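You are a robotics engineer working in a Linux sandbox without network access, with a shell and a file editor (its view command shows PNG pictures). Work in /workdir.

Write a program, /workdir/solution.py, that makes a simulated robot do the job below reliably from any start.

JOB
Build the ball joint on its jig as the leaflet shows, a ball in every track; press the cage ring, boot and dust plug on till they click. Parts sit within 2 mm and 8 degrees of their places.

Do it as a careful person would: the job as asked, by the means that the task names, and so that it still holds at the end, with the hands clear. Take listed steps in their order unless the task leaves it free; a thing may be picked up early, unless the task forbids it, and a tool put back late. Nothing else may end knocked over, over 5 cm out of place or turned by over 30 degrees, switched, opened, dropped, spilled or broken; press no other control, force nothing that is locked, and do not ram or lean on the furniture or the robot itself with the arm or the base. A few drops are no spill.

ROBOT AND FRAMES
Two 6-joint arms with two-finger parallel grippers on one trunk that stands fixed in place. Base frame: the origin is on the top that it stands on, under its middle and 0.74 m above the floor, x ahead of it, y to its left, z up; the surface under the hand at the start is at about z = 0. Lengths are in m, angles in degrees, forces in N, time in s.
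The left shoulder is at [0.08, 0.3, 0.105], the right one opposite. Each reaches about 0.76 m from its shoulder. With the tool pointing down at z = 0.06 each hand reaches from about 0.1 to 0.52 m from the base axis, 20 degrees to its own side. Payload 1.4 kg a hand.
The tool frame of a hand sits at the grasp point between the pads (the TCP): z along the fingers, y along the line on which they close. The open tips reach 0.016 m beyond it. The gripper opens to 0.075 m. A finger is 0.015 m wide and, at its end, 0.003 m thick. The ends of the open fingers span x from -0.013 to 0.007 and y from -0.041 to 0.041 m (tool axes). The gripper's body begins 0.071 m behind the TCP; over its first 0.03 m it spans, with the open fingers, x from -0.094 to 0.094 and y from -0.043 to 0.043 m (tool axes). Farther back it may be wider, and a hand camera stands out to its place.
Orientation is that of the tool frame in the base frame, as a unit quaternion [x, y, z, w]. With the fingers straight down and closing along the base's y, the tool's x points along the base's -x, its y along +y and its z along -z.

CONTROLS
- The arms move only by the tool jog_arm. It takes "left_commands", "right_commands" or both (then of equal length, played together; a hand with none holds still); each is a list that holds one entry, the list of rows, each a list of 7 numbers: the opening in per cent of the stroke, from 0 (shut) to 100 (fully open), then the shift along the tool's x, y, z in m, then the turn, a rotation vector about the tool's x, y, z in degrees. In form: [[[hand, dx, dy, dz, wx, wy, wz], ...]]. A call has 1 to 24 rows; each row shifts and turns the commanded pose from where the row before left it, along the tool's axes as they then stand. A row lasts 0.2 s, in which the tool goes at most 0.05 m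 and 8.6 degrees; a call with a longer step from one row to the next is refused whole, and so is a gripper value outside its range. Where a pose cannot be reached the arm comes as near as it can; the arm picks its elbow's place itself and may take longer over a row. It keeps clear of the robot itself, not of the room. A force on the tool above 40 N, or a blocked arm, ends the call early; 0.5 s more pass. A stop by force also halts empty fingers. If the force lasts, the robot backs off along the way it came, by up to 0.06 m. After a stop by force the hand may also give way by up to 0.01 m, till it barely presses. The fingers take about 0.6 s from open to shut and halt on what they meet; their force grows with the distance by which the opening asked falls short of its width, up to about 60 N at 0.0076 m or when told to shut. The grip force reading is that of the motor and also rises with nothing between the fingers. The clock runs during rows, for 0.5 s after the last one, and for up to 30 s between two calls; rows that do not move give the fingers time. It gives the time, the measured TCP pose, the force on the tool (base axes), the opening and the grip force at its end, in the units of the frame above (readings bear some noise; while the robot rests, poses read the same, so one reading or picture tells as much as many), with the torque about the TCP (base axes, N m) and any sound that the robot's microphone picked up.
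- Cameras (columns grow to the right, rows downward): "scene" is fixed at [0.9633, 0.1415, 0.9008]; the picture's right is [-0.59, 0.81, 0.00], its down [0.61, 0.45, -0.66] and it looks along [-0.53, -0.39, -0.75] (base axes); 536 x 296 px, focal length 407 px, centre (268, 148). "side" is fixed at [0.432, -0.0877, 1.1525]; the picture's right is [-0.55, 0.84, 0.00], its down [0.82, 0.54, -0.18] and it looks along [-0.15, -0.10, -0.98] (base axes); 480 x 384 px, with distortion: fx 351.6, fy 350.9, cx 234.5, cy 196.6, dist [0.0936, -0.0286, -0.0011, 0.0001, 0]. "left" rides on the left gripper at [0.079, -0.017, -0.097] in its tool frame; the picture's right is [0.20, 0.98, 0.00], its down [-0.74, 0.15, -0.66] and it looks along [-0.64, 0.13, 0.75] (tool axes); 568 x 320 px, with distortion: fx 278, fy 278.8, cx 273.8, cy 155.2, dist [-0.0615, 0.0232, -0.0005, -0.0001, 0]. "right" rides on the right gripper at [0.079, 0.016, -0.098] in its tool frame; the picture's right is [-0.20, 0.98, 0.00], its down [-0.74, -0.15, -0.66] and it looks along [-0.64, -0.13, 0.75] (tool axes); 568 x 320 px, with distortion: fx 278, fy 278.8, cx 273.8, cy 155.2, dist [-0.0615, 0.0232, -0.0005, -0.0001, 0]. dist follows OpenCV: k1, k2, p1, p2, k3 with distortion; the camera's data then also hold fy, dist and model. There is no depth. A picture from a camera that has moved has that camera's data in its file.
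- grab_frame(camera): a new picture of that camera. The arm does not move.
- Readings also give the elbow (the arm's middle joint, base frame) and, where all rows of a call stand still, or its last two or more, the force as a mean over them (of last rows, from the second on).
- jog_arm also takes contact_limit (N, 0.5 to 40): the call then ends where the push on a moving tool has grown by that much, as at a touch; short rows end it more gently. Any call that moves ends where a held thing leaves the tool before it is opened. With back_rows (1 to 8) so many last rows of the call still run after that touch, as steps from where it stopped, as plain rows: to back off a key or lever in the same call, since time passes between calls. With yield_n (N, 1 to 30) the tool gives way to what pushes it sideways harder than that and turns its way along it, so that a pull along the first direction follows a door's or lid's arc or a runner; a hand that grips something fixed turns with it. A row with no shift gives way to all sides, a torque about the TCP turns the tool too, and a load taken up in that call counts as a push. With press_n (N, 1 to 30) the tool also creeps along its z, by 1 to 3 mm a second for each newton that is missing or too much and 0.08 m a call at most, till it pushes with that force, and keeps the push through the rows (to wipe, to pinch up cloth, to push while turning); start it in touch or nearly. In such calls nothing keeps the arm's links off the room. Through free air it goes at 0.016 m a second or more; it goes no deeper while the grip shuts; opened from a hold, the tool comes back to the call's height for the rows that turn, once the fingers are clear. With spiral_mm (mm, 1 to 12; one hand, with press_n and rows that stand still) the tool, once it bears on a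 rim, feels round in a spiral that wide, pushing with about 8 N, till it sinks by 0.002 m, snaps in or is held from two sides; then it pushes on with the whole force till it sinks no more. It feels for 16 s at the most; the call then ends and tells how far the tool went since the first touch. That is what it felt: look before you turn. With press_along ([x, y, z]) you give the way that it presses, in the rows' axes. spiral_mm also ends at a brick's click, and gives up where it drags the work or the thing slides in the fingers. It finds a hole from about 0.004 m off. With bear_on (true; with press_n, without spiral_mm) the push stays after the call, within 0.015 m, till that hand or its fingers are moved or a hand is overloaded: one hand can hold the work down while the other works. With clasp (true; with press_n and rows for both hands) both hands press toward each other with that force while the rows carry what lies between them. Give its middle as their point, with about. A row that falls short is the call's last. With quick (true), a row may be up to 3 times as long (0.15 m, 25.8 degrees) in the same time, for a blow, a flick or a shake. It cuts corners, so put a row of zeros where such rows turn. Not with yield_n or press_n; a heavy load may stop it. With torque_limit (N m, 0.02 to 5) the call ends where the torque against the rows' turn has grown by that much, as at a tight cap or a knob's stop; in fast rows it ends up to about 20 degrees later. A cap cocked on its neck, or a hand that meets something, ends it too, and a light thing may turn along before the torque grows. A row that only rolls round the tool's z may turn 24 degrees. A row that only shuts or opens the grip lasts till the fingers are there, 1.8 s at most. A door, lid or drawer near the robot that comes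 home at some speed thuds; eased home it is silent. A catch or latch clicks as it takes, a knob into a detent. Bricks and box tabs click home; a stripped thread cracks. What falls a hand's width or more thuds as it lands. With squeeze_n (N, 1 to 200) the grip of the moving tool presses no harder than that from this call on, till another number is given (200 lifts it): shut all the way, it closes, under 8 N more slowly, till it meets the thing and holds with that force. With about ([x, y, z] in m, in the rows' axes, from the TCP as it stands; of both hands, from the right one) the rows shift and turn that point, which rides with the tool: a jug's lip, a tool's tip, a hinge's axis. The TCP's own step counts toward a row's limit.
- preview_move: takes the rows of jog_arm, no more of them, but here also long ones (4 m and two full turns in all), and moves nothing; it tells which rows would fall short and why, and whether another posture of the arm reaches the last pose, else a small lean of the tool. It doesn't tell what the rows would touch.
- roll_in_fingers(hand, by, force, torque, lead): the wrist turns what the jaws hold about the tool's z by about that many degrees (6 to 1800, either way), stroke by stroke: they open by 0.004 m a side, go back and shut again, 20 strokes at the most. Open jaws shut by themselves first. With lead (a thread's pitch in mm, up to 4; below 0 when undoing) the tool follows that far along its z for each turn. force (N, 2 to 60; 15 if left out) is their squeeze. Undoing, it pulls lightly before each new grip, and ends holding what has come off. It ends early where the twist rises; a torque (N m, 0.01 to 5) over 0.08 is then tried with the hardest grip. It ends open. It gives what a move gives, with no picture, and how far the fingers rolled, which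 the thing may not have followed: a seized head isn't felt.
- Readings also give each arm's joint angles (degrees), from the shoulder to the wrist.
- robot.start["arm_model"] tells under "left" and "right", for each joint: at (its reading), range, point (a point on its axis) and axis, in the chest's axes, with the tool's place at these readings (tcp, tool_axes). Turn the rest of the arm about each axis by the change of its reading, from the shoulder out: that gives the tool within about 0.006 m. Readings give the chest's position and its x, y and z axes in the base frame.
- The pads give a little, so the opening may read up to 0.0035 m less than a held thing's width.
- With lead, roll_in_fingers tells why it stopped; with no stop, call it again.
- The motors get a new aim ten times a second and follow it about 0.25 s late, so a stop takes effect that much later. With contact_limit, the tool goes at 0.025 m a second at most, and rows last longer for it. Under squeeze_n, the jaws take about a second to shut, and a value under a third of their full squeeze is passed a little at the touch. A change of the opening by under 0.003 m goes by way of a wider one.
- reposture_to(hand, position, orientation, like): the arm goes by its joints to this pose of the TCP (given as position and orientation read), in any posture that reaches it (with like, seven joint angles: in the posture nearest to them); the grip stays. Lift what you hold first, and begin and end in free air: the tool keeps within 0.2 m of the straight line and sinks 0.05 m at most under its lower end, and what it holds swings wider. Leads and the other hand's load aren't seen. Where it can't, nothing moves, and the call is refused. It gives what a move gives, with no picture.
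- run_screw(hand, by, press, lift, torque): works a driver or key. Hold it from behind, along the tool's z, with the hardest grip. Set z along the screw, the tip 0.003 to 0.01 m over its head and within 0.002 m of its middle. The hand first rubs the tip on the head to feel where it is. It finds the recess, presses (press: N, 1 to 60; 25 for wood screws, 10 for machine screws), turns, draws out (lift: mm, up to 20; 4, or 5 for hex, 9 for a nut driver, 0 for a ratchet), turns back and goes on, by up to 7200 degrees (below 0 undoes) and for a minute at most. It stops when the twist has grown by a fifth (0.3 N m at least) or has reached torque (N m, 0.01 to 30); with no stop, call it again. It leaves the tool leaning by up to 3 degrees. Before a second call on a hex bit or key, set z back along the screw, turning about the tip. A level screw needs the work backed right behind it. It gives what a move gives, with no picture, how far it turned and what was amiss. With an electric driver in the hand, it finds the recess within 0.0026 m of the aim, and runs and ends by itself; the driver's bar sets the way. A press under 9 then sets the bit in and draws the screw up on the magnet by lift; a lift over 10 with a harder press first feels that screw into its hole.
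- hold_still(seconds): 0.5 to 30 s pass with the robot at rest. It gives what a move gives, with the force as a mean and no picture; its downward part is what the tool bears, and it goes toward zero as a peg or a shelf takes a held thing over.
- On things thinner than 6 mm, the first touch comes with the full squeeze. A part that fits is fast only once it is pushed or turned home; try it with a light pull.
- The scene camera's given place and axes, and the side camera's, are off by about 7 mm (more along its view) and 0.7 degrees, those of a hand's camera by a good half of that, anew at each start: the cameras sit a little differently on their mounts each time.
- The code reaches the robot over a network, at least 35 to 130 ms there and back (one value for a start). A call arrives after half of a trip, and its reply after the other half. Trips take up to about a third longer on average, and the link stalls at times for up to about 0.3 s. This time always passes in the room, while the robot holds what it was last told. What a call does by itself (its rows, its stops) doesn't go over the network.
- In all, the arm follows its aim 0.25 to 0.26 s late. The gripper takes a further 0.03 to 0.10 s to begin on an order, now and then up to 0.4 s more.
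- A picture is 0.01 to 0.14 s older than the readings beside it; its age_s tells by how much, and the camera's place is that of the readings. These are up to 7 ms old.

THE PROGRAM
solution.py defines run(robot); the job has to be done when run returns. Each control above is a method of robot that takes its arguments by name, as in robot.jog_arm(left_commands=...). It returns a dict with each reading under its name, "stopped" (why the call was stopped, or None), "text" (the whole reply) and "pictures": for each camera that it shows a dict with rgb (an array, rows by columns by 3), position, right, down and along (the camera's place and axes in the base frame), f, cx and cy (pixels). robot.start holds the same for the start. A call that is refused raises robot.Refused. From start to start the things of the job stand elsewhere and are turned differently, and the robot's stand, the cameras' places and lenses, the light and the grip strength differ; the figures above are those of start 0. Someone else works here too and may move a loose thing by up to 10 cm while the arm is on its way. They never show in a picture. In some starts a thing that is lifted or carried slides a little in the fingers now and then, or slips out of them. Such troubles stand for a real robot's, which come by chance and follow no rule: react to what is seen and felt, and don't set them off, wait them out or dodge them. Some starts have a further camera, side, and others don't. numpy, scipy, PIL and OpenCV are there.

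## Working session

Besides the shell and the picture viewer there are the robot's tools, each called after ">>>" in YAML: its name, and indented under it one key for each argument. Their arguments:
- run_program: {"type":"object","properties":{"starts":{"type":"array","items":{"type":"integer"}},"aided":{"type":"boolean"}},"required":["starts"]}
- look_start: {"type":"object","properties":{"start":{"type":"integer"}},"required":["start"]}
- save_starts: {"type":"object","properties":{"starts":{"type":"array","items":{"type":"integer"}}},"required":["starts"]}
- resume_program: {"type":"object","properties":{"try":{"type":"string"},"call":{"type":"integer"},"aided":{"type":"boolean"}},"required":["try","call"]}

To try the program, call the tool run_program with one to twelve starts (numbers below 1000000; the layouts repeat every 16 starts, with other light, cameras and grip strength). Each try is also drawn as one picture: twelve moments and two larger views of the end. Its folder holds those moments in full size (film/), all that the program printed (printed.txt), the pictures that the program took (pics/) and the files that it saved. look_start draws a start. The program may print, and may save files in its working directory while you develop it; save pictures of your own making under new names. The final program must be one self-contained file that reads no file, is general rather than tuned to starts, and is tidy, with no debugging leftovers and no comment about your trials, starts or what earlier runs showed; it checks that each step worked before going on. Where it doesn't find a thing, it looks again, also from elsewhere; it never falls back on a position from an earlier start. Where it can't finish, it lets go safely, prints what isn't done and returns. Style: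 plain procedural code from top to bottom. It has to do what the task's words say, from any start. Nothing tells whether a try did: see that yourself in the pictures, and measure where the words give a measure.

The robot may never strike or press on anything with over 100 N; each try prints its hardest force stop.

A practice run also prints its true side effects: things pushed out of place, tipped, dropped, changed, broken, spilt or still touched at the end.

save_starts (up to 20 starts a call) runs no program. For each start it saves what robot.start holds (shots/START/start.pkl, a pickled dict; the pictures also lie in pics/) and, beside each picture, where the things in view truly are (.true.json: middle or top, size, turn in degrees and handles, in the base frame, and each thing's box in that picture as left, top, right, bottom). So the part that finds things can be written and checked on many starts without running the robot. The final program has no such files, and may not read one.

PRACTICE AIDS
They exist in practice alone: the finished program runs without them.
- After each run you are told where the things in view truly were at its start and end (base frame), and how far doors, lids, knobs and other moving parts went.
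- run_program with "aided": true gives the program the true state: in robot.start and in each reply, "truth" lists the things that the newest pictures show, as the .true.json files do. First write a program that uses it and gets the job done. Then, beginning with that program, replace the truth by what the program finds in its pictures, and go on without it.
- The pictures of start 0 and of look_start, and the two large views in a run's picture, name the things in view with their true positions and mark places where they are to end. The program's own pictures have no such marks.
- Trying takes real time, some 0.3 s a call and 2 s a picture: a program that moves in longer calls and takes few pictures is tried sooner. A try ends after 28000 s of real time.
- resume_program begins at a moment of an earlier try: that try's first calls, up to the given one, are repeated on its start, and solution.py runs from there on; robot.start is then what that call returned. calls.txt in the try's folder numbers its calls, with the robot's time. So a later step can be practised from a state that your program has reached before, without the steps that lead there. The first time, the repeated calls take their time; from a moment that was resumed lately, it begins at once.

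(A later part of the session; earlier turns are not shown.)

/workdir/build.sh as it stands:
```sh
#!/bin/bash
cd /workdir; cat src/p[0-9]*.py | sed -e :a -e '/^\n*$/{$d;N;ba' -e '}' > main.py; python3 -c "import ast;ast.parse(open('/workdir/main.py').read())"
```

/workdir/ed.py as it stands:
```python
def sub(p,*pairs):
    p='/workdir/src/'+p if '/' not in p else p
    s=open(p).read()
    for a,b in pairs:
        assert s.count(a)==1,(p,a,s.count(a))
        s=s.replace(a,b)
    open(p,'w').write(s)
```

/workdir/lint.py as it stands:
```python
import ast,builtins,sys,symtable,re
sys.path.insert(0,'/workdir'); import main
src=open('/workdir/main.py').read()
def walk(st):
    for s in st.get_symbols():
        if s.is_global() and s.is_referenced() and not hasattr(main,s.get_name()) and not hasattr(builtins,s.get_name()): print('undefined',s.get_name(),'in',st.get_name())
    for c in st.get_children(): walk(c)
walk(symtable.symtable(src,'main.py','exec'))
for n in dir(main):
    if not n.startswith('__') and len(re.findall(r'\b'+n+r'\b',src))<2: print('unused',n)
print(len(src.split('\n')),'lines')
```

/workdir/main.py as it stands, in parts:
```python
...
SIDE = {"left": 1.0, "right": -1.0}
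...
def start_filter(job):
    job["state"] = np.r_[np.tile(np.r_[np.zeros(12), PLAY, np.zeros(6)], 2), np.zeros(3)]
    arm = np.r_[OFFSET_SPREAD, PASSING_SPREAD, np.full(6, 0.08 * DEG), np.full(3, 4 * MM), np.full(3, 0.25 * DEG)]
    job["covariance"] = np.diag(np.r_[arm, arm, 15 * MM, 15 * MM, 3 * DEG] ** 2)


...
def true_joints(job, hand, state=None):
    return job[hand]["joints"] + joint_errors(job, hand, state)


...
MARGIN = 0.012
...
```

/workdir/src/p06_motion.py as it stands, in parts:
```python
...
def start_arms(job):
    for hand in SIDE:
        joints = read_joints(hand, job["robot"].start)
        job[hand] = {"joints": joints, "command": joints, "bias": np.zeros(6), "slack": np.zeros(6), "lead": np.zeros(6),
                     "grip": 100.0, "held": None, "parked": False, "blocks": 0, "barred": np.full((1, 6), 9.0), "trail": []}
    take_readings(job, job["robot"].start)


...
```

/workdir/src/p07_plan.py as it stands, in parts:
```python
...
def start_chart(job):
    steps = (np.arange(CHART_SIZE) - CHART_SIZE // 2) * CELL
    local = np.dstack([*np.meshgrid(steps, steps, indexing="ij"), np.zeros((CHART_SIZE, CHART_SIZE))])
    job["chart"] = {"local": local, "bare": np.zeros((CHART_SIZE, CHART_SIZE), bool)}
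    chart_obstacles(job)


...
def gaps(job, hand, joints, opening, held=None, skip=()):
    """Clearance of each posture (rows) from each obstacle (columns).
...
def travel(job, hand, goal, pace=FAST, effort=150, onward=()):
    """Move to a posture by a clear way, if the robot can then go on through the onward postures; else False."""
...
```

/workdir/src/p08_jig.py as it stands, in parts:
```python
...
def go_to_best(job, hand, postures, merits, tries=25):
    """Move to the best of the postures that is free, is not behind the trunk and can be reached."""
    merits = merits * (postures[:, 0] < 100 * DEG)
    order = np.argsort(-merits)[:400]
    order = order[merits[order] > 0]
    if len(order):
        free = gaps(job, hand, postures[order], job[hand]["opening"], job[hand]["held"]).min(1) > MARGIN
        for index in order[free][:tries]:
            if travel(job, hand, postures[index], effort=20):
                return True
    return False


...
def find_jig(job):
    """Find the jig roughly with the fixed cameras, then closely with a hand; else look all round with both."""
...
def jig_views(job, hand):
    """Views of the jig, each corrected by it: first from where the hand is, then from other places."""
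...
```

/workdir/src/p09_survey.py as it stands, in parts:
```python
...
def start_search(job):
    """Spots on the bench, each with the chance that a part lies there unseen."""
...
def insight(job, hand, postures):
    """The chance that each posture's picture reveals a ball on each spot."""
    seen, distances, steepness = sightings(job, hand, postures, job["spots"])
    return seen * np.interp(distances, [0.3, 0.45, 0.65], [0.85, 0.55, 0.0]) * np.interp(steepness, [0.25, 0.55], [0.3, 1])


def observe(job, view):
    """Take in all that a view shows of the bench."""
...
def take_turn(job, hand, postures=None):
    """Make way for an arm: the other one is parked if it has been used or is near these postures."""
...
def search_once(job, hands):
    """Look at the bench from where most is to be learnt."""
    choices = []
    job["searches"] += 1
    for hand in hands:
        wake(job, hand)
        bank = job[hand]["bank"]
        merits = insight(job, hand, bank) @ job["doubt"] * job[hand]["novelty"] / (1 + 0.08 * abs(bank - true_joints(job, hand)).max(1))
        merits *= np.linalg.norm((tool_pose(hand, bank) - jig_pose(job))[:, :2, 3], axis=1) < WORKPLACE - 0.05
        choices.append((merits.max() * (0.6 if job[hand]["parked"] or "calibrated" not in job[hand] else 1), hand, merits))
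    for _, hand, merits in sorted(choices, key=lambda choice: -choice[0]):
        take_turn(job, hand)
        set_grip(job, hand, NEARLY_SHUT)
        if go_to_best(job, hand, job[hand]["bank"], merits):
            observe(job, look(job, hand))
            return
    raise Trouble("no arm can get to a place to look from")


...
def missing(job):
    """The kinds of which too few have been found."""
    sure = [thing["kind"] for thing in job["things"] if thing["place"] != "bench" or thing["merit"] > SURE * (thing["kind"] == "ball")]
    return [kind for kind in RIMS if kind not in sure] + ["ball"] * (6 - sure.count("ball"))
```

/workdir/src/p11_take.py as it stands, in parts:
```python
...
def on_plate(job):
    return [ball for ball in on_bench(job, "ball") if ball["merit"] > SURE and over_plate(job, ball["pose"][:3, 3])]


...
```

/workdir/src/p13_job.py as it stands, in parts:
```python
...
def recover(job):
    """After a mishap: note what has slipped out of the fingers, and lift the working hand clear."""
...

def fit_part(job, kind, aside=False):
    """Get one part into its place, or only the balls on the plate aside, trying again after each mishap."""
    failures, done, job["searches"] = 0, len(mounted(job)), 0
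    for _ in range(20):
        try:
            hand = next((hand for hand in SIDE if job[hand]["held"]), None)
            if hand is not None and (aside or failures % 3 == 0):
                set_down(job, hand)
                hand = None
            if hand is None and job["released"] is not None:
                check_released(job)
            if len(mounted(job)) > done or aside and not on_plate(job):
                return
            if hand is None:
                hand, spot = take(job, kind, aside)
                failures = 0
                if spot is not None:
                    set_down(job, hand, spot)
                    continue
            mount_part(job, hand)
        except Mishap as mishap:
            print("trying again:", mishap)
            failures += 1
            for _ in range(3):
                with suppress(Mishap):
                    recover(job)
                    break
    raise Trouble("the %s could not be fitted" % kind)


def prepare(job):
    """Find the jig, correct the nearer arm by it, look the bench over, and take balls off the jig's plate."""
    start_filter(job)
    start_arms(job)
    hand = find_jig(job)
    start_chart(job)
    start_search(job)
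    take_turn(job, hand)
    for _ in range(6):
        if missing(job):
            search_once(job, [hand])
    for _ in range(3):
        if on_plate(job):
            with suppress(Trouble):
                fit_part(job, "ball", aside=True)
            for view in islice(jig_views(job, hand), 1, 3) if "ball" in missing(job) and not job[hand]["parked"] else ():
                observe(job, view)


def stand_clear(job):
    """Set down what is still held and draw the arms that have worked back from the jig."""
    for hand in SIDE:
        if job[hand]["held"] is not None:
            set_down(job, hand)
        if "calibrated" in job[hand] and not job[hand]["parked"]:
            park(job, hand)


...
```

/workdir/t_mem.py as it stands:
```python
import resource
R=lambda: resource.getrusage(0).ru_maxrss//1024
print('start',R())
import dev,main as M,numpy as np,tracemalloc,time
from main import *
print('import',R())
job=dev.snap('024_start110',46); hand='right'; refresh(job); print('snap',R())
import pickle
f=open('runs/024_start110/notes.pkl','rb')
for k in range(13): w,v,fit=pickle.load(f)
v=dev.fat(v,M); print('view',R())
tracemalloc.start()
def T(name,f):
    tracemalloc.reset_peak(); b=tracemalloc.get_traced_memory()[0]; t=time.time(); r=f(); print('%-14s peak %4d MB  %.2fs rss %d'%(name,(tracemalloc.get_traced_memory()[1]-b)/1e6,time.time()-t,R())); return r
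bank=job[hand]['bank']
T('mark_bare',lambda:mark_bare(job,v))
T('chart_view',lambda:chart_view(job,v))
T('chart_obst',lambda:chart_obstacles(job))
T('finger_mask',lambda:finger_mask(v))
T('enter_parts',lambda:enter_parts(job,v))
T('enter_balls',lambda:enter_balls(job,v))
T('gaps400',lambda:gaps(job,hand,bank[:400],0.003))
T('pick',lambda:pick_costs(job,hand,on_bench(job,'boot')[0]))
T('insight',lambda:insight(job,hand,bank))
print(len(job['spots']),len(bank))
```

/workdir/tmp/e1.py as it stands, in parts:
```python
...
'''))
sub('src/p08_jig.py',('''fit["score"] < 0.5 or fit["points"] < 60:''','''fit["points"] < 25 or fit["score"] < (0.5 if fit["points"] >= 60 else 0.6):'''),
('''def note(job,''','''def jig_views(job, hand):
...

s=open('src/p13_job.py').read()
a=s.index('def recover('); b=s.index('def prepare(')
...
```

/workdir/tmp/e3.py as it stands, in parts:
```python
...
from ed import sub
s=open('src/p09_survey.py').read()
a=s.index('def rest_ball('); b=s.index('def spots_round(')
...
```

```bash
cd /workdir && cat > /tmp/e.py <<'E'
from ed import sub
sub('p09_survey.py',('''        merits = insight(job, hand, bank) @ job["doubt"] * job[hand]["novelty"] / (1 + 0.08 * abs(bank - true_joints(job, hand)).max(1))
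''','''        merits = np.concatenate([insight(job, hand, batch) @ job["doubt"] for batch in np.array_split(bank, 10)])
        merits *= job[hand]["novelty"] / (1 + 0.08 * abs(bank - true_joints(job, hand)).max(1))
'''))
sub('p08_jig.py',('''    order = order[merits[order] > 0]
    if len(order):
        free = gaps(job, hand, postures[order], job[hand]["opening"], job[hand]["held"]).min(1) > MARGIN
        for index in order[free][:tries]:
            if travel(job, hand, postures[index], effort=20):
                return True
    return False
''','''    free = (goal for goal in postures[order[merits[order] > 0]]
            if gaps(job, hand, goal[None], job[hand]["opening"], job[hand]["held"]).min() > MARGIN)
    return any(travel(job, hand, goal, effort=20) for goal in islice(free, tries))
'''))
sub('p13_job.py',('''def fit_part(job, kind, aside=False):''','''def note_mishap(job, mishap):
    """Say what went wrong and get the arms ready for another try."""
    print("trying again:", mishap)
    for _ in range(3):
        with suppress(Mishap):
            return recover(job)


def persist(job, step):
    """Do a step that may simply be begun again after a mishap."""
    for _ in range(4):
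        try:
            return step()
        except Mishap as mishap:
            note_mishap(job, mishap)
    return step()


def fit_part(job, kind, aside=False):'''),
('''            print("trying again:", mishap)
            failures += 1
            for _ in range(3):
                with suppress(Mishap):
                    recover(job)
                    break
''','''            note_mishap(job, mishap)
            failures += 1
'''))
import re
s=open('src/p13_job.py').read()
a=s.index('def prepare(job):'); b=s.index('def stand_clear(job):')
s=s[:a]+'''def survey(job, hand):
    """Look the bench over with one arm."""
    take_turn(job, hand)
    for _ in range(6):
        if missing(job):
            search_once(job, [hand])


def clear_plate(job):
    """Take balls off the jig's plate, where the outer race would come to bar the way to them."""
    for _ in range(3):
        if not on_plate(job):
            return
        with suppress(Trouble):
            fit_part(job, "ball", aside=True)
        if "ball" in missing(job):
            hand = next(hand for hand in SIDE if "calibrated" in job[hand] and not job[hand]["parked"])
            for view in islice(jig_views(job, hand), 1, 3):
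                observe(job, view)


def prepare(job):
    """Find the jig, correct the nearer arm by it, find the parts and make room for the work."""
    start_filter(job)
    start_arms(job)
    hand = persist(job, lambda: find_jig(job))
    start_chart(job)
    start_search(job)
    persist(job, lambda: survey(job, hand))
    persist(job, lambda: clear_plate(job))


'''+s[b:]
open('src/p13_job.py','w').write(s)
E
PYTHONPATH=. python3 /tmp/e.py && ./build.sh && python3 lint.py; cat src/p05*.py src/p03*.py
```

```text
undefined x in top
undefined y in top
undefined rim in top
2351 lines
# ---------------------------------------------------------------- correcting the arms' readings
#
# One Kalman filter holds, for each arm, the error of each joint reading (a lasting offset, a passing
# one and the play) and the error of its camera's mount, and besides these the jig's place.

MOUNTS = {"left": (78.56, -16.32, -97.38, -34.35, -27.97, 74.69), "right": (78.65, 16.21, -98.46, -29.52, -36.22, 96.81)}
FIRST_ERROR = {"left": 0, "right": 24}
JIG_PLACE = slice(48, 51)
OFFSET_SPREAD = np.array([1.0, 1.0, 1.2, 2.5, 2.5, 3.5]) * DEG
PASSING_SPREAD = np.array([0.13, 0.15, 0.17, 0.25, 0.35, 0.2]) * DEG
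PLAY = np.array([0.04, 0.03, 0.03, 0.08, 0.1, 0.03]) * DEG


def errors_of(hand, group):
    """Where an arm's offsets (0), passing offsets (1), play (2) or mount error (3) lie in the filter's state."""
    return slice(FIRST_ERROR[hand] + 6 * group, FIRST_ERROR[hand] + 6 * group + 6)


def start_filter(job):
    job["state"] = np.r_[np.tile(np.r_[np.zeros(12), PLAY, np.zeros(6)], 2), np.zeros(3)]
    arm = np.r_[OFFSET_SPREAD, PASSING_SPREAD, np.full(6, 0.08 * DEG), np.full(3, 4 * MM), np.full(3, 0.25 * DEG)]
    job["covariance"] = np.diag(np.r_[arm, arm, 15 * MM, 15 * MM, 3 * DEG] ** 2)


def joint_errors(job, hand, state=None, slack=None):
    state = job["state"] if state is None else state
    slack = job[hand]["slack"] if slack is None else slack
    return state[errors_of(hand, 0)] + state[errors_of(hand, 1)] - state[errors_of(hand, 2)] * slack


def true_joints(job, hand, state=None):
    return job[hand]["joints"] + joint_errors(job, hand, state)


def true_tool(job, hand, state=None):
    return tool_pose(hand, true_joints(job, hand, state))


def mount(job, hand, state=None):
    """The camera's pose in the tool frame."""
    error = (job["state"] if state is None else state)[errors_of(hand, 3)]
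    return step_to_pose(np.array(MOUNTS[hand]) * np.r_[[MM] * 3, [DEG] * 3] + np.r_[error[:3], 0, 0, 0]) @ step_to_pose(np.r_[0, 0, 0, error[3:]])


def jig_pose(job, state=None):
    x, y, heading = (job["state"] if state is None else state)[JIG_PLACE]
    return shift(x, y) @ turn("z", heading)


def let_drift(job, hand, travel):
    """The passing offsets are forgotten as the joints travel."""
    kept = np.exp(-(travel + 0.3 * travel.max()) / (25 * DEG))
    scale = np.ones(len(job["state"]))
    scale[errors_of(hand, 1)] = kept
    job["state"] = job["state"] * scale
    job["covariance"] = job["covariance"] * np.outer(scale, scale)
    job["covariance"][errors_of(hand, 1), errors_of(hand, 1)] += np.diag((1 - kept ** 2) * PASSING_SPREAD ** 2)


def state_slopes(relative, state):
    """Change of a pose, given as a function of the filter's state, with that state."""
    back = inverse(relative(state))
    return np.array([pose_to_step(back @ relative(state + step)) for step in np.eye(len(state)) * 1e-6]).T * 1e6


def seen_by(job, hand, placed):
    """A thing's pose in the camera's frame as a function of the state; placed gives it in the base frame."""
    return lambda state: inverse(true_tool(job, hand, state) @ mount(job, hand, state)) @ placed(state)


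def uncertainty(job, relative):
    slopes = state_slopes(relative, job["state"])
    return slopes @ job["covariance"] @ slopes.T


def learn(job, view, fit, relative, floor):
    """Take a fit into the filter; floor is the covariance of what no picture can tell better."""
    measured = inverse(view["camera"]) @ fit["pose"]
    soften = np.linalg.inv(np.eye(6) + fit["information"] @ floor)
    information, pull = soften @ fit["information"], soften @ fit["pull"]
    before, state, stiffness = job["state"], job["state"], np.linalg.inv(job["covariance"])
    for _ in range(3):
        slopes = state_slopes(relative, state)
        miss = pose_to_step(inverse(measured) @ relative(state))
        total = stiffness + slopes.T @ information @ slopes
        state = state + np.linalg.solve(total, slopes.T @ (pull - information @ miss) - stiffness @ (state - before))
    job["state"], job["covariance"] = state, np.linalg.inv(total)
    place_view(job, view)


def place_view(job, view):
    """Give a hand camera's view, taken in the arm's present posture, its best known pose."""
    view["joints"], view["tool"] = true_joints(job, view["hand"]), true_tool(job, view["hand"])
    view["camera"] = view["tool"] @ mount(job, view["hand"])


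def look(job, hand):
    """A new view from a hand's camera."""
    reply = job["robot"].grab_frame(camera=hand)
    job["heard"] += str(reply.get("heard") or "")
    view = make_view(reply["pictures"][hand], np.eye(4))
    view.update(hand=hand, opening=job[hand]["opening"])
    place_view(job, view)
    view["fingers"] = finger_mask(view)
    return view


def learn_mount(job, hand):
    """Find where the camera truly sits from the open fingers in its picture."""
    view = look(job, hand)
    tool, edges, best = view["tool"], finger_edges(hand, view["opening"]), (-1.0, None)
    for depth in np.arange(-12, 13, 3) * MM:
        pose = shift(*(view["camera"][:3, 2] * depth)) @ tool
        merit = agreement_map(view, pose, edges, 36)
        row, column = np.unravel_index(merit.argmax(), merit.shape)
        aside = view["camera"][:3, :2] @ [column - 36, row - 36] * (0.112 + depth) / view["lens"][0, 0]
        if merit.max() > best[0]:
            best = merit.max(), shift(*aside) @ pose

    def relative(state):
        return inverse(mount(job, hand, state))
    pose, information, pull = refine(view, best[1], edges, tool, uncertainty(job, relative), (5, 4, 3, 2, 1.5, 1.5))
    if agreement(view, pose, edges) < 0.5:
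        return False
    learn(job, view, {"pose": pose, "information": information, "pull": pull}, relative, spread(0.15, 0.1))
    return True


# ---------------------------------------------------------------- the shapes of jig and parts (mm)
#
# Each shape stands on z = 0. Lobes, bolt holes, cage fingers and hexagon corners lie on its x axis,
# ball tracks 30 degrees from it; the jig's label is on its -x side. A shape has
#   edges   rows of a point and the edge's direction there
#   walls   cones (r0, z0, r1, z1) whose outline depends on the view
#   solid   tells which points lie inside it
#   hull    upright cylinders (x, y, radius, top) that enclose it
#   period  the turn after which it looks the same, 0 if it is round

def circle(radius, z, x=0.0, y=0.0, start=0.0, end=2 * np.pi):
    count = max(4, int(radius * (end - start) / 2.5), int((end - start) * 1.3))
    a = start + (np.arange(count) + 0.5) * (end - start) / count
    return np.c_[x + radius * np.cos(a), y + radius * np.sin(a), np.full(count, z), -np.sin(a), np.cos(a), 0 * a]


def line(start, end):
    start, span = np.array(start, float), np.subtract(end, start)
    count = max(2, int(np.linalg.norm(span) / 2.5))
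    along = (np.arange(count)[:, None] + 0.5) / count
    return np.c_[start + along * span, np.tile(span / np.linalg.norm(span), (count, 1))]


def rectangle(x0, x1, y, z):
    corners = [(x0, -y, z), (x1, -y, z), (x1, y, z), (x0, y, z)]
    return np.vstack([line(corners[i - 1], corners[i]) for i in range(4)])


def sixfold(*edges):
    edges = np.vstack(edges)
    return np.vstack([np.c_[apply(t, edges[:, :3]), apply(t, edges[:, 3:])] for t in turn("z", np.arange(6) * SIXTH)])


def hexagon(corner, z):
    return sixfold(line((corner, 0, z), (corner / 2, corner * np.sin(SIXTH), z)))


def tracked_wall(radius, pitch, track, top, outward):
    """Edges of a cylinder wall into which six ball tracks are cut."""
    land = SIXTH / 2 - np.arccos((radius ** 2 + pitch ** 2 - track ** 2) / (2 * radius * pitch))
    mouth = np.arccos((radius ** 2 - pitch ** 2 - track ** 2) / (2 * track * pitch))
    start, end = (-mouth, mouth) if outward else (mouth, 2 * np.pi - mouth)
    x, y = radius * np.cos(land), radius * np.sin(land)
    edges = [line((x, side * y, 0), (x, side * y, top)) for side in (-1, 1)]
    for z in (0, top):
        edges += [circle(radius, z, 0, 0, -land, land),
                  circle(track, z, pitch * np.cos(SIXTH / 2), pitch / 2, SIXTH / 2 + start, SIXTH / 2 + end)]
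    return sixfold(*edges)


def folded(x, y):
    """Radius of points, and their x and y once turned and mirrored into the first 30 degrees."""
    radius, angle = np.hypot(x, y), abs(wrap(np.arctan2(y, x), SIXTH))
    return radius, radius * np.cos(angle), radius * np.sin(angle)


def off_track(u, v, pitch):
    return np.hypot(u - pitch * np.cos(SIXTH / 2), v - pitch / 2)


def revolved(profile, bore=-1.0):
    """Solid of revolution from its outside (radius, height), bottom to top."""
    radii, heights = np.array(profile, float).T

    def solid(x, y, z):
        radius = np.hypot(x, y)
        return (radius > bore + 0.3) & (radius < np.interp(z, heights, radii, left=0, right=0) - 0.3)
    return solid


def jig_solid(x, y, z):
    radius, u, v = folded(x, y)
    post = (u + v * np.tan(SIXTH / 2) < np.interp(z, [42.5, 48.5], [8.9, 5.2])) & (z < 48.2)
    discs = radius < np.interp(z, [18.9, 19.0, 22.7, 24.5], [40.5, 27.9, 27.9, 26.2], right=0)
    return post | discs | (abs(x) < 54.9) & (abs(y) < 61) & (z < 9.2)


def outer_solid(x, y, z):
    radius, u, v = folded(x, y)
    return (z > 0) & (z < 25.5) & (radius > 28.95) & (radius < 39.2) & (off_track(u, v, 27.25) > 8.0)


def inner_solid(x, y, z):
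    radius, u, v = folded(x, y)
    return (z > 0) & ((radius < 14.85) & (z < 31.9) | (z < 18.9) & (radius < 22.35) & (off_track(u, v, 29.0) > 9.2))


def cage_solid(x, y, z):
    radius, _, v = folded(x, y)
    width = np.interp(radius, [23.7, 27.85], [3.7, 5.8]) * np.interp(z, [14.3, 18.3], [1, 0.2], right=0)
    return (z > 0) & (radius > 23.9) & (radius < 27.65) & ((z < 2.5) | (v < width))


def cage_finger():
    edges = [circle(27.85, 2.7, 0, 0, 0.215, SIXTH - 0.215), circle(23.7, 2.7, 0, 0, 0.164, SIXTH - 0.164)]
    for side in (-1, 1):
        for x, y, tip in ((27.2, 5.95, 27.75), (23.4, 3.85, 24.6)):
            edges += [line((x, side * y, 2.7), (x, side * y, 14.3)), line((x, side * y, 14.3), (tip, side, 18.5))]
    return np.vstack(edges)


def shape(edges, walls, solid, hull, period=0.0):
    hull = np.array(hull, float) * MM
    return {"edges": np.vstack(edges), "walls": walls, "solid": solid, "hull": hull, "period": period,
            "radius": (np.hypot(hull[:, 0], hull[:, 1]) + hull[:, 2]).max(), "height": hull[:, 3].max()}


SCREWS = [(x, y) for x in (-44.9, 44.9) for y in (-50.9, 50.9)]
BOOT_RIMS = [(42.65, 0), (41.4, 8), (32.3, 16.9), (32.3, 23.65), (28.3, 34.7), (23.85, 44.6), (15.55, 67.9)]
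BOOT_FOLDS = [(31, 8.1), (31, 16.8), (24.5, 29), (20, 39), (15.4, 49)]
SHAPES = {
    "jig": shape([rectangle(-55.15, 55.15, 61.3, 9.4), rectangle(-55.15, 55.15, 61.3, 0), circle(40.8, 19.2), circle(40.8, 9.9),
                  circle(28.2, 19.2), hexagon(5.55, 48.5), hexagon(9.2, 24.7),
                  sixfold(line((9.2, 0, 24.7), (9.2, 0, 42.5)), line((9.2, 0, 42.5), (5.55, 0, 48.5)))]
                 + [circle(4.35, 11.7, x, y) for x, y in SCREWS], [], jig_solid,
                 [(0, 0, 60, 10), (0, 0, 41, 25), (0, 0, 9.2, 48.5)] + [(x, y, 9, 12.5) for x, y in SCREWS], np.pi),
    "outer race": shape([circle(39.75, 25.2), circle(39.75, 0.6), tracked_wall(28.75, 27.25, 7.8, 26.1, True),
                         sixfold(circle(2.1, 26.1, 34.0))], [(39.75, 0, 39.75, 26)], outer_solid, [(0, 0, 40, 26)], SIXTH),
    "ball cage": shape([circle(27.85, 0), circle(23.7, 0), sixfold(cage_finger())], [], cage_solid, [(0, 0, 28, 18.5)], SIXTH),
    "inner race": shape([circle(15.2, 32.1), circle(15.1, 19.1), hexagon(9.5, 33.1), tracked_wall(22.6, 29.0, 9.0, 19.4, False)],
                        [(15.1, 19.6, 15.1, 32)], inner_solid, [(0, 0, 22.5, 19.6), (0, 0, 15.2, 34)], SIXTH),
    "ball": shape([np.zeros((0, 6))], [], lambda x, y, z: x ** 2 + y ** 2 + (z - 7.5) ** 2 < 7.3 ** 2, [(0, 0, 7.5, 15)]),
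    "cage ring": shape([circle(27.85, 0), circle(27.9, 10.1), circle(23.75, 10), circle(23.85, 0)], [(27.8, 1, 27.8, 10)],
                       revolved([(27.85, 0.1), (27.85, 9.8)], 23.85), [(0, 0, 28, 12)]),
    "boot": shape([circle(*rim) for rim in BOOT_RIMS] + [circle(11.25, 68.1)], [(15.8, 50, 15.8, 66)],
                  revolved(sorted(BOOT_RIMS + BOOT_FOLDS, key=lambda corner: corner[1])),
                  [(0, 0, 44, 8), (0, 0, 32.5, 25), (0, 0, 28.2, 36), (0, 0, 23.7, 46), (0, 0, 15.6, 69.5)]),
    "dust plug": shape([circle(14.4, 9.8), circle(14.8, 13.2), circle(7.7, 14.3), circle(7.75, 28.4)], [(7.65, 14, 7.65, 28)],
                       revolved([(10, 0), (10, 9.8), (14.4, 9.9), (14.8, 12.9), (7.7, 13), (7.7, 28.2)]),
                       [(0, 0, 15, 13), (0, 0, 7.5, 29)]),
}


def outline(kind, eye):
    """Edges (m) of a shape as they appear from an eye given in the shape's frame."""
    eye = eye / MM
    edges = [SHAPES[kind]["edges"]]
    facing = np.arctan2(eye[1], eye[0])
    for r0, z0, r1, z1 in SHAPES[kind]["walls"]:
        ratio = (r0 + (r1 - r0) * (eye[2] - z0) / (z1 - z0)) / np.hypot(eye[0], eye[1])
        for a in facing + np.array([-1, 1]) * np.arccos(np.clip(ratio, -1, 1)):
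            edges.append(line((r0 * np.cos(a), r0 * np.sin(a), z0), (r1 * np.cos(a), r1 * np.sin(a), z1)))
    if kind == "ball":
        rim = circle(15, 0) * [0.5, 0.5, 1, 1, 1, 1]
        toward = turn("z", facing) @ turn("y", np.arctan2(np.hypot(eye[0], eye[1]), eye[2] - 7.5))
        edges.append(np.c_[apply(toward, rim[:, :3]) + [0, 0, 7.5], apply(toward, rim[:, 3:])])
    return np.vstack(edges) * [MM, MM, MM, 1, 1, 1]


def finger_edges(hand, opening):
    """Outline (m) of the two open fingers as the hand's camera sees it, in the tool frame."""
    edges = []
    for side in (-1, 1):
        def at(x, out, z):
            return x, side * (opening / MM / 2 + out), z
        edges += [line(at(5.93, 2.62, 15.82), at(5.93, 7.43, -10.83)), line(at(5.93, 7.43, -10.83), at(5.93, 19.64, -40)),
                  line(at(5.93, 0, 15.82), at(5.93, 2.62, 15.82)), line(at(5.93, 0, 15.82), at(-7.28, 0, 15.82)),
                  line(at(-7.28, -0.08, 15.82), at(-49, 2.03, -33))]
    return np.vstack(edges) * [MM, MM, MM, 1, 1, 1]
```

```bash
cd /workdir && cat > /tmp/e.py <<'E'
from ed import sub
sub('p13_job.py',('def clear_plate(job):','def clear_plate(job, hand):'),
('''            hand = next(hand for hand in SIDE if "calibrated" in job[hand] and not job[hand]["parked"])
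''','''            take_turn(job, hand)
'''),('lambda: clear_plate(job))','lambda: clear_plate(job, hand))'))
E
PYTHONPATH=. python3 /tmp/e.py && ./build.sh && python3 lint.py; python3 t_mem.py | tail -3
```

```text
undefined x in top
undefined y in top
undefined rim in top
2351 lines
pick           peak   33 MB  0.08s rss 207
insight        peak  296 MB  0.31s rss 404
742 2493
```

>>> run_program:
  starts: [107,110,117,118,119,120,121,122]
  aided: true

```text
start 107: the program ran to its end; ended at 543 s after 526 calls; force stops 0; side effects: none; picture: runs/025_start107/film.png
truly, at the start (base frame, m): outer race middle [0.158, 0.056, 0.013], turned 74.0 degrees; ball cage middle [0.279, 0.314, 0.009], turned 109.0 degrees; inner race middle [0.372, 0.298, 0.017], turned 114.0 degrees; steel ball middle [0.33, 0.205, 0.018], turned -7.0 degrees; steel ball middle [0.239, 0.055, 0.008], turned 79.0 degrees; steel ball middle [0.317, 0.132, 0.018], turned -83.0 degrees; steel ball middle [0.139, 0.191, 0.008], turned 7.0 degrees; steel ball middle [0.087, -0.124, 0.008], turned -41.0 degrees; steel ball middle [0.387, 0.014, 0.008], turned 151.0 degrees; cage ring middle [0.323, 0.057, 0.006], turned -65.0 degrees; rubber boot middle [0.492, -0.11, 0.035], turned -136.0 degrees; dust plug middle [0.412, 0.123, 0.015], turned -125.0 degrees; stepped jaw middle [0.383, -0.219, 0.012], turned -87.0 degrees; stepped jaw middle [0.327, -0.219, 0.012], turned -96.0 degrees; stepped jaw middle [0.267, -0.219, 0.012], turned -86.0 degrees; leaflet middle [0.593, 0.195, 0.133], turned -101.0 degrees
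truly, at the end (base frame, m): outer race middle [0.283, 0.17, 0.033], turned 90.0 degrees; ball cage middle [0.283, 0.17, 0.034], turned 90.0 degrees; inner race middle [0.283, 0.17, 0.042], turned 90.0 degrees; steel ball middle [0.259, 0.157, 0.036], turned -53.0 degrees; steel ball middle [0.259, 0.184, 0.036], turned 111.0 degrees; steel ball middle [0.283, 0.197, 0.036], turned -129.0 degrees; steel ball middle [0.283, 0.143, 0.036], turned -52.0 degrees; steel ball middle [0.307, 0.156, 0.036], turned 28.0 degrees; steel ball middle [0.307, 0.184, 0.036], turned -180.0 degrees; cage ring middle [0.283, 0.17, 0.05], turned -50.0 degrees; rubber boot middle [0.283, 0.17, 0.074], turned -135.0 degrees; dust plug middle [0.283, 0.17, 0.113], turned -55.0 degrees; thumb nut middle [0.253, 0.645, 0.007], turned -180.0 degrees; setting ring middle [0.266, -0.67, 0.013], turned 180.0 degrees; roller rest middle [0.128, 0.678, 0.01], turned -90.0 degrees; stepped jaw middle [0.267, -0.219, 0.012], turned -86.0 degrees
DONE

start 110: the program ran to its end; ended at 829 s after 644 calls; force stops 0; side effects: none; picture: runs/025_start110/film.png
truly, at the start (base frame, m): outer race middle [0.005, -0.149, 0.013], turned 153.0 degrees; ball cage middle [0.104, 0.042, 0.009], turned 85.0 degrees; inner race middle [0.363, -0.116, 0.017], turned -62.0 degrees; steel ball middle [0.262, -0.277, 0.008], turned -79.0 degrees; steel ball middle [0.358, -0.547, 0.008], turned -139.0 degrees; steel ball middle [0.429, -0.347, 0.018], turned 22.0 degrees; steel ball middle [0.191, -0.214, 0.018], turned 13.0 degrees; steel ball middle [0.481, -0.233, 0.008], turned 175.0 degrees; steel ball middle [0.475, -0.286, 0.008], turned -48.0 degrees; cage ring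 middle [0.3, -0.044, 0.006], turned -129.0 degrees; rubber boot middle [0.174, -0.355, 0.035], turned -20.0 degrees; dust plug middle [0.351, -0.215, 0.015], turned 23.0 degrees; ball holder middle [0.373, -0.355, 0.005], turned -45.0 degrees; stepped jaw middle [0.527, -0.418, 0.012], turned -51.0 degrees; stepped jaw middle [0.485, -0.461, 0.012], turned -41.0 degrees; stepped jaw middle [0.567, -0.378, 0.012], turned -42.0 degrees
truly, at the end (base frame, m): outer race middle [0.222, -0.175, 0.033], turned -45.0 degrees; ball cage middle [0.222, -0.175, 0.034], turned 75.0 degrees; inner race middle [0.221, -0.175, 0.042], turned 15.0 degrees; steel ball middle [0.195, -0.182, 0.036], turned -67.0 degrees; steel ball middle [0.241, -0.195, 0.036], turned -110.0 degrees; steel ball middle [0.191, -0.214, 0.018], turned 13.0 degrees; steel ball middle [0.214, -0.201, 0.036], turned -92.0 degrees; steel ball middle [0.228, -0.148, 0.036], turned 13.0 degrees; cage ring middle [0.3, -0.044, 0.006], turned -129.0 degrees; rubber boot middle [0.174, -0.355, 0.035], turned -20.0 degrees; dust plug middle [0.351, -0.215, 0.015], turned 23.0 degrees; ball holder middle [0.369, -0.358, 0.005], turned -47.0 degrees; thumb nut middle [-0.136, 0.14, 0.007], turned -135.0 degrees; thumb nut middle [-0.185, 0.19, 0.007], turned -135.0 degrees; stepped jaw middle [0.485, -0.461, 0.012], turned -41.0 degrees
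93, in approach
    thing, (hand, grasp, spot) = choose_thing(job, kind, aside)
                                 ~~~~~~~~~~~~^^^^^^^^^^^^^^^^^^
  File "/workdir/main.py", line 1887, in choose_thing
    raise Trouble("no %s was found within reach" % kind)
main.Trouble: no ball was found within reach

start 117: the program ran to its end; ended at 457 s after 444 calls; force stops 0; side effects: none; picture: runs/025_start117/film.png
truly, at the start (base frame, m): outer race middle [0.397, 0.558, 0.013], turned -77.0 degrees; ball cage middle [0.188, 0.124, 0.009], turned 29.0 degrees; inner race middle [0.288, 0.402, 0.017], turned 172.0 degrees; steel ball middle [0.371, 0.116, 0.008], turned 30.0 degrees; steel ball middle [0.387, 0.231, 0.008], turned 133.0 degrees; steel ball middle [0.109, 0.022, 0.008], turned 80.0 degrees; cage ring middle [0.404, 0.302, 0.006], turned -19.0 degrees; rubber boot middle [0.415, 0.021, 0.035], turned 118.0 degrees; dust plug middle [0.201, 0.228, 0.015], turned 42.0 degrees; stepped jaw middle [0.383, -0.119, 0.012], turned -87.0 degrees; stepped jaw middle [0.327, -0.119, 0.012], turned -96.0 degrees; leaflet middle [0.617, -0.4, 0.133], turned -90.0 degrees; leaflet middle [0.612, 0.18, 0.133], turned -92.0 degrees; stepped jaw middle [0.267, -0.119, 0.012], turned -86.0 degrees; probe cradle middle [0.408, -0.552, 0.018], turned -87.0 degrees; probe cradle middle [0.353, -0.552, 0.018], turned -95.0 degrees
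truly, at the end (base frame, m): outer race middle [0.283, 0.27, 0.033], turned -90.0 degrees; ball cage middle [0.282, 0.27, 0.034], turned 30.0 degrees; cage ring middle [0.282, 0.27, 0.05], turned -17.0 degrees; rubber boot middle [0.283, 0.27, 0.074], turned 148.0 degrees; dust plug middle [0.283, 0.27, 0.114], turned 117.0 degrees; stepped jaw middle [0.383, -0.119, 0.012], turned -87.0 degrees; stepped jaw middle [0.327, -0.119, 0.012], turned -96.0 degrees; leaflet middle [0.617, -0.4, 0.133], turned -90.0 degrees; stepped jaw middle [0.267, -0.119, 0.012], turned -86.0 degrees; probe cradle middle [0.408, -0.552, 0.018], turned -87.0 degrees; probe cradle middle [0.353, -0.552, 0.018], turned -95.0 degrees; roller middle [0.128, 0.712, 0.016], turned -90.0 degrees; roller middle [0.128, 0.745, 0.016], turned -90.0 degrees; probe cradle middle [0.41, -0.632, 0.018], turned -84.0 degrees; roller middle [0.128, 0.778, 0.016], turned -90.0 degrees; ball holder middle [0.246, 0.019, 0.005], turned -90.0 degrees
DONE

start 118: the program ran to its end; ended at 566 s after 535 calls; force stops 0; side effects: none; picture: runs/025_start118/film.png
truly, at the start (base frame, m): outer race middle [0.22, 0.473, 0.013], turned 157.0 degrees; ball cage middle [0.429, 0.049, 0.009], turned 180.0 degrees; inner race middle [0.176, 0.129, 0.017], turned -66.0 degrees; steel ball middle [0.306, 0.12, 0.018], turned 99.0 degrees; steel ball middle [0.231, 0.188, 0.018], turned 39.0 degrees; steel ball middle [0.411, -0.165, 0.008], turned -121.0 degrees; steel ball middle [0.118, 0.128, 0.008], turned 133.0 degrees; steel ball middle [0.33, 0.2, 0.018], turned -14.0 degrees; steel ball middle [0.382, 0.108, 0.008], turned -16.0 degrees; cage ring middle [0.406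, 0.164, 0.006], turned -88.0 degrees; rubber boot middle [0.323, 0.036, 0.035], turned 180.0 degrees; dust plug middle [0.316, 0.402, 0.015], turned -179.0 degrees; stepped jaw middle [0.383, -0.219, 0.012], turned -87.0 degrees; stepped jaw middle [0.327, -0.219, 0.012], turned -96.0 degrees; stepped jaw middle [0.267, -0.219, 0.012], turned -86.0 degrees; leaflet middle [0.59, 0.073, 0.133], turned -90.0 degrees
truly, at the end (base frame, m): outer race middle [0.283, 0.17, 0.033], turned 90.0 degrees; inner race middle [0.283, 0.17, 0.042], turned -90.0 degrees; steel ball middle [0.26, 0.157, 0.036], turned 159.0 degrees; steel ball middle [0.283, 0.197, 0.036], turned -20.0 degrees; steel ball middle [0.307, 0.157, 0.036], turned -108.0 degrees; steel ball middle [0.283, 0.143, 0.036], turned 118.0 degrees; steel ball middle [0.307, 0.184, 0.036], turned -40.0 degrees; steel ball middle [0.259, 0.184, 0.036], turned 48.0 degrees; cage ring middle [0.283, 0.17, 0.05], turned -27.0 degrees; rubber boot middle [0.283, 0.17, 0.074], turned -150.0 degrees; dust plug middle [0.283, 0.17, 0.113], turned 123.0 degrees; roller middle [0.128, 0.612, 0.016], turned -90.0 degrees; roller middle [0.128, 0.645, 0.016], turned -90.0 degrees; setting ring middle [0.266, -0.67, 0.013], turned 180.0 degrees; roller middle [0.128, 0.678, 0.016], turned -90.0 degrees; roller rest middle [0.128, 0.678, 0.01], turned -90.0 degrees
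DONE

start 119: the program ran to its end; ended at 455 s after 433 calls; force stops 0; side effects: none; picture: runs/025_start119/film.png
truly, at the start (base frame, m): outer race middle [0.258, 0.452, 0.013], turned -5.0 degrees; ball cage middle [0.38, 0.516, 0.009], turned -9.0 degrees; inner race middle [0.404, 0.344, 0.017], turned 54.0 degrees; steel ball middle [0.449, 0.264, 0.008], turned -4.0 degrees; steel ball middle [0.418, 0.208, 0.008], turned 44.0 degrees; steel ball middle [0.138, 0.19, 0.008], turned -116.0 degrees; steel ball middle [0.191, 0.128, 0.008], turned -89.0 degrees; steel ball middle [0.257, 0.369, 0.008], turned 18.0 degrees; steel ball middle [0.146, -0.018, 0.008], turned 13.0 degrees; cage ring middle [0.13, 0.103, 0.006], turned 173.0 degrees; rubber boot middle [0.411, 0.018, 0.035], turned 155.0 degrees; dust plug middle [0.165, 0.242, 0.015], turned -37.0 degrees; stepped jaw middle [0.383, -0.119, 0.012], turned -87.0 degrees; stepped jaw middle [0.327, -0.119, 0.012], turned -96.0 degrees; leaflet middle [0.617, -0.4, 0.133], turned -90.0 degrees; leaflet middle [0.596, 0.145, 0.133], turned -93.0 degrees
truly, at the end (base frame, m): outer race middle [0.283, 0.27, 0.033], turned -30.0 degrees; ball cage middle [0.283, 0.271, 0.034], turned -90.0 degrees; inner race middle [0.283, 0.27, 0.042], turned 29.0 degrees; steel ball middle [0.307, 0.284, 0.036], turned 108.0 degrees; steel ball middle [0.259, 0.256, 0.036], turned 131.0 degrees; steel ball middle [0.307, 0.256, 0.036], turned -116.0 degrees; steel ball middle [0.283, 0.243, 0.036], turned -104.0 degrees; steel ball middle [0.259, 0.284, 0.036], turned -16.0 degrees; steel ball middle [0.283, 0.297, 0.036], turned 178.0 degrees; cage ring middle [0.283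, 0.271, 0.05], turned -113.0 degrees; rubber boot middle [0.283, 0.27, 0.074], turned -175.0 degrees; dust plug middle [0.283, 0.27, 0.113], turned -79.0 degrees; stepped jaw middle [0.383, -0.119, 0.012], turned -87.0 degrees; stepped jaw middle [0.327, -0.119, 0.012], turned -96.0 degrees; leaflet middle [0.617, -0.4, 0.133], turned -90.0 degrees; stepped jaw middle [0.267, -0.119, 0.012], turned -86.0 degrees
DONE

start 120: the program ran to its end; ended at 868 s after 708 calls; force stops 1, the hardest at 40 N; side effects: none; picture: runs/025_start120/film.png
truly, at the start (base frame, m): outer race middle [0.383, -0.222, 0.013], turned 5.0 degrees; ball cage middle [0.339, 0.08, 0.009], turned 68.0 degrees; inner race middle [0.124, 0.037, 0.017], turned -96.0 degrees; steel ball middle [0.192, 0.144, 0.008], turned 162.0 degrees; steel ball middle [0.575, -0.237, 0.008], turned 51.0 degrees; steel ball middle [0.483, -0.097, 0.008], turned -9.0 degrees; steel ball middle [0.472, 0.0, 0.008], turned 78.0 degrees; steel ball middle [0.639, -0.027, 0.008], turned 162.0 degrees; steel ball middle [0.43, 0.007, 0.008], turned 80.0 degrees; cage ring middle [0.197, -0.128, 0.006], turned 165.0 degrees; rubber boot middle [0.548, 0.096, 0.035], turned -135.0 degrees; dust plug middle [0.231, -0.039, 0.015], turned -112.0 degrees; leaflet middle [0.463, 0.321, 0.133], turned -9.0 degrees; ball holder middle [0.565, -0.037, 0.005], turned 0.0 degrees; stepped jaw middle [0.719, 0.083, 0.012], turned 3.0 degrees; stepped jaw middle [0.719, 0.027, 0.012], turned -6.0 degrees
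truly, at the end (base frame, m): outer race middle [0.33, -0.017, 0.033], turned 60.0 degrees; ball cage middle [0.33, -0.017, 0.034], turned 61.0 degrees; inner race middle [0.33, -0.017, 0.042], turned -120.0 degrees; steel ball middle [0.316, 0.007, 0.036], turned -167.0 degrees; steel ball middle [0.343, -0.041, 0.036], turned 66.0 degrees; steel ball middle [0.302, -0.017, 0.036], turned 106.0 degrees; steel ball middle [0.357, -0.017, 0.036], turned 142.0 degrees; steel ball middle [0.316, -0.041, 0.036], turned 95.0 degrees; cage ring middle [0.197, -0.128, 0.006], turned 165.0 degrees; rubber boot middle [0.548, 0.096, 0.035], turned -135.0 degrees; dust plug middle [0.231, -0.039, 0.015], turned -112.0 degrees; leaflet middle [0.463, 0.321, 0.133], turned -9.0 degrees; thumb nut middle [-0.145, -0.047, 0.007], turned -90.0 degrees
93, in approach
    thing, (hand, grasp, spot) = choose_thing(job, kind, aside)
                                 ~~~~~~~~~~~~^^^^^^^^^^^^^^^^^^
  File "/workdir/main.py", line 1887, in choose_thing
    raise Trouble("no %s was found within reach" % kind)
main.Trouble: no ball was found within reach

start 121: the program ran to its end; ended at 436 s after 434 calls; force stops 0; side effects: none; picture: runs/025_start121/film.png
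truly, at the start (base frame, m): outer race middle [0.353, 0.367, 0.013], turned 141.0 degrees; ball cage middle [0.211, 0.038, 0.009], turned 168.0 degrees; inner race middle [0.165, 0.448, 0.017], turned -77.0 degrees; steel ball middle [0.133, 0.03, 0.008], turned 136.0 degrees; steel ball middle [0.322, 0.036, 0.008], turned 42.0 degrees; steel ball middle [0.233, 0.282, 0.008], turned 93.0 degrees; steel ball middle [0.183, -0.106, 0.008], turned 89.0 degrees; steel ball middle [0.45, 0.237, 0.008], turned 177.0 degrees; steel ball middle [0.178, 0.16, 0.008], turned 72.0 degrees; cage ring middle [0.377, 0.204, 0.006], turned -33.0 degrees; rubber boot middle [0.456, 0.011, 0.035], turned -78.0 degrees; dust plug middle [0.155, 0.209, 0.015], turned -74.0 degrees; stepped jaw middle [0.383, -0.219, 0.012], turned -87.0 degrees; stepped jaw middle [0.327, -0.219, 0.012], turned -96.0 degrees; stepped jaw middle [0.267, -0.219, 0.012], turned -86.0 degrees; leaflet middle [0.629, 0.141, 0.133], turned -91.0 degrees
truly, at the end (base frame, m): outer race middle [0.283, 0.17, 0.033], turned 90.0 degrees; ball cage middle [0.283, 0.17, 0.034], turned -150.0 degrees; inner race middle [0.283, 0.17, 0.042], turned -149.0 degrees; steel ball middle [0.307, 0.184, 0.036], turned -139.0 degrees; steel ball middle [0.259, 0.156, 0.036], turned 109.0 degrees; steel ball middle [0.283, 0.198, 0.036], turned -4.0 degrees; steel ball middle [0.307, 0.156, 0.036], turned -166.0 degrees; steel ball middle [0.283, 0.142, 0.036], turned 30.0 degrees; steel ball middle [0.259, 0.183, 0.036], turned 86.0 degrees; cage ring middle [0.283, 0.17, 0.05], turned -61.0 degrees; rubber boot middle [0.283, 0.17, 0.074], turned -78.0 degrees; dust plug middle [0.283, 0.17, 0.113], turned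 -103.0 degrees; stepped jaw middle [0.383, -0.219, 0.012], turned -87.0 degrees; stepped jaw middle [0.327, -0.219, 0.012], turned -96.0 degrees; stepped jaw middle [0.267, -0.219, 0.012], turned -86.0 degrees; roller middle [0.128, 0.612, 0.016], turned -90.0 degrees
DONE

start 122: the program ran to its end; ended at 806 s after 673 calls; force stops 0; side effects: none; picture: runs/025_start122/film.png
truly, at the start (base frame, m): outer race middle [0.118, 0.072, 0.013], turned -47.0 degrees; ball cage middle [0.387, 0.195, 0.009], turned 6.0 degrees; inner race middle [0.199, 0.203, 0.017], turned -150.0 degrees; steel ball middle [0.228, -0.255, 0.008], turned 176.0 degrees; steel ball middle [0.521, -0.24, 0.008], turned -145.0 degrees; steel ball middle [0.105, -0.055, 0.008], turned -165.0 degrees; steel ball middle [0.481, -0.268, 0.008], turned 83.0 degrees; steel ball middle [0.298, 0.183, 0.008], turned -136.0 degrees; steel ball middle [0.26, 0.175, 0.008], turned 93.0 degrees; cage ring middle [0.409, 0.104, 0.006], turned 34.0 degrees; rubber boot middle [0.415, -0.153, 0.035], turned -1.0 degrees; dust plug middle [0.211, 0.331, 0.015], turned 68.0 degrees; stepped jaw middle [0.383, -0.319, 0.012], turned -87.0 degrees; stepped jaw middle [0.327, -0.319, 0.012], turned -96.0 degrees; stepped jaw middle [0.267, -0.319, 0.012], turned -86.0 degrees; ball holder middle [0.263, -0.165, 0.005], turned -90.0 degrees
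truly, at the end (base frame, m): outer race middle [0.283, 0.07, 0.033], turned -30.0 degrees; ball cage middle [0.283, 0.07, 0.034], turned -31.0 degrees; inner race middle [0.283, 0.07, 0.042], turned 150.0 degrees; steel ball middle [0.259, 0.056, 0.036], turned -6.0 degrees; steel ball middle [0.283, 0.097, 0.036], turned 161.0 degrees; steel ball middle [0.259, 0.084, 0.036], turned 63.0 degrees; cage ring middle [0.283, 0.07, 0.05], turned 62.0 degrees; rubber boot middle [0.283, 0.07, 0.074], turned 44.0 degrees; dust plug middle [0.129, 0.28, 0.015], turned 65.0 degrees; stepped jaw middle [0.267, -0.319, 0.012], turned -86.0 degrees; stepped jaw middle [0.327, -0.319, 0.012], turned -96.0 degrees; stepped jaw middle [0.383, -0.319, 0.012], turned -87.0 degrees; roller middle [0.128, 0.512, 0.016], turned -90.0 degrees; roller middle [0.128, 0.545, 0.016], turned -90.0 degrees; ball holder middle [0.263, -0.165, 0.005], turned -90.0 degrees; thumb nut middle [0.253, 0.545, 0.007], turned -180.0 degrees
n approach
    thing, (hand, grasp, spot) = choose_thing(job, kind, aside)
                                 ~~~~~~~~~~~~^^^^^^^^^^^^^^^^^^
  File "/workdir/main.py", line 1887, in choose_thing
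    raise Trouble("no %s was found within reach" % kind)
main.Trouble: no dust plug was found within reach
```

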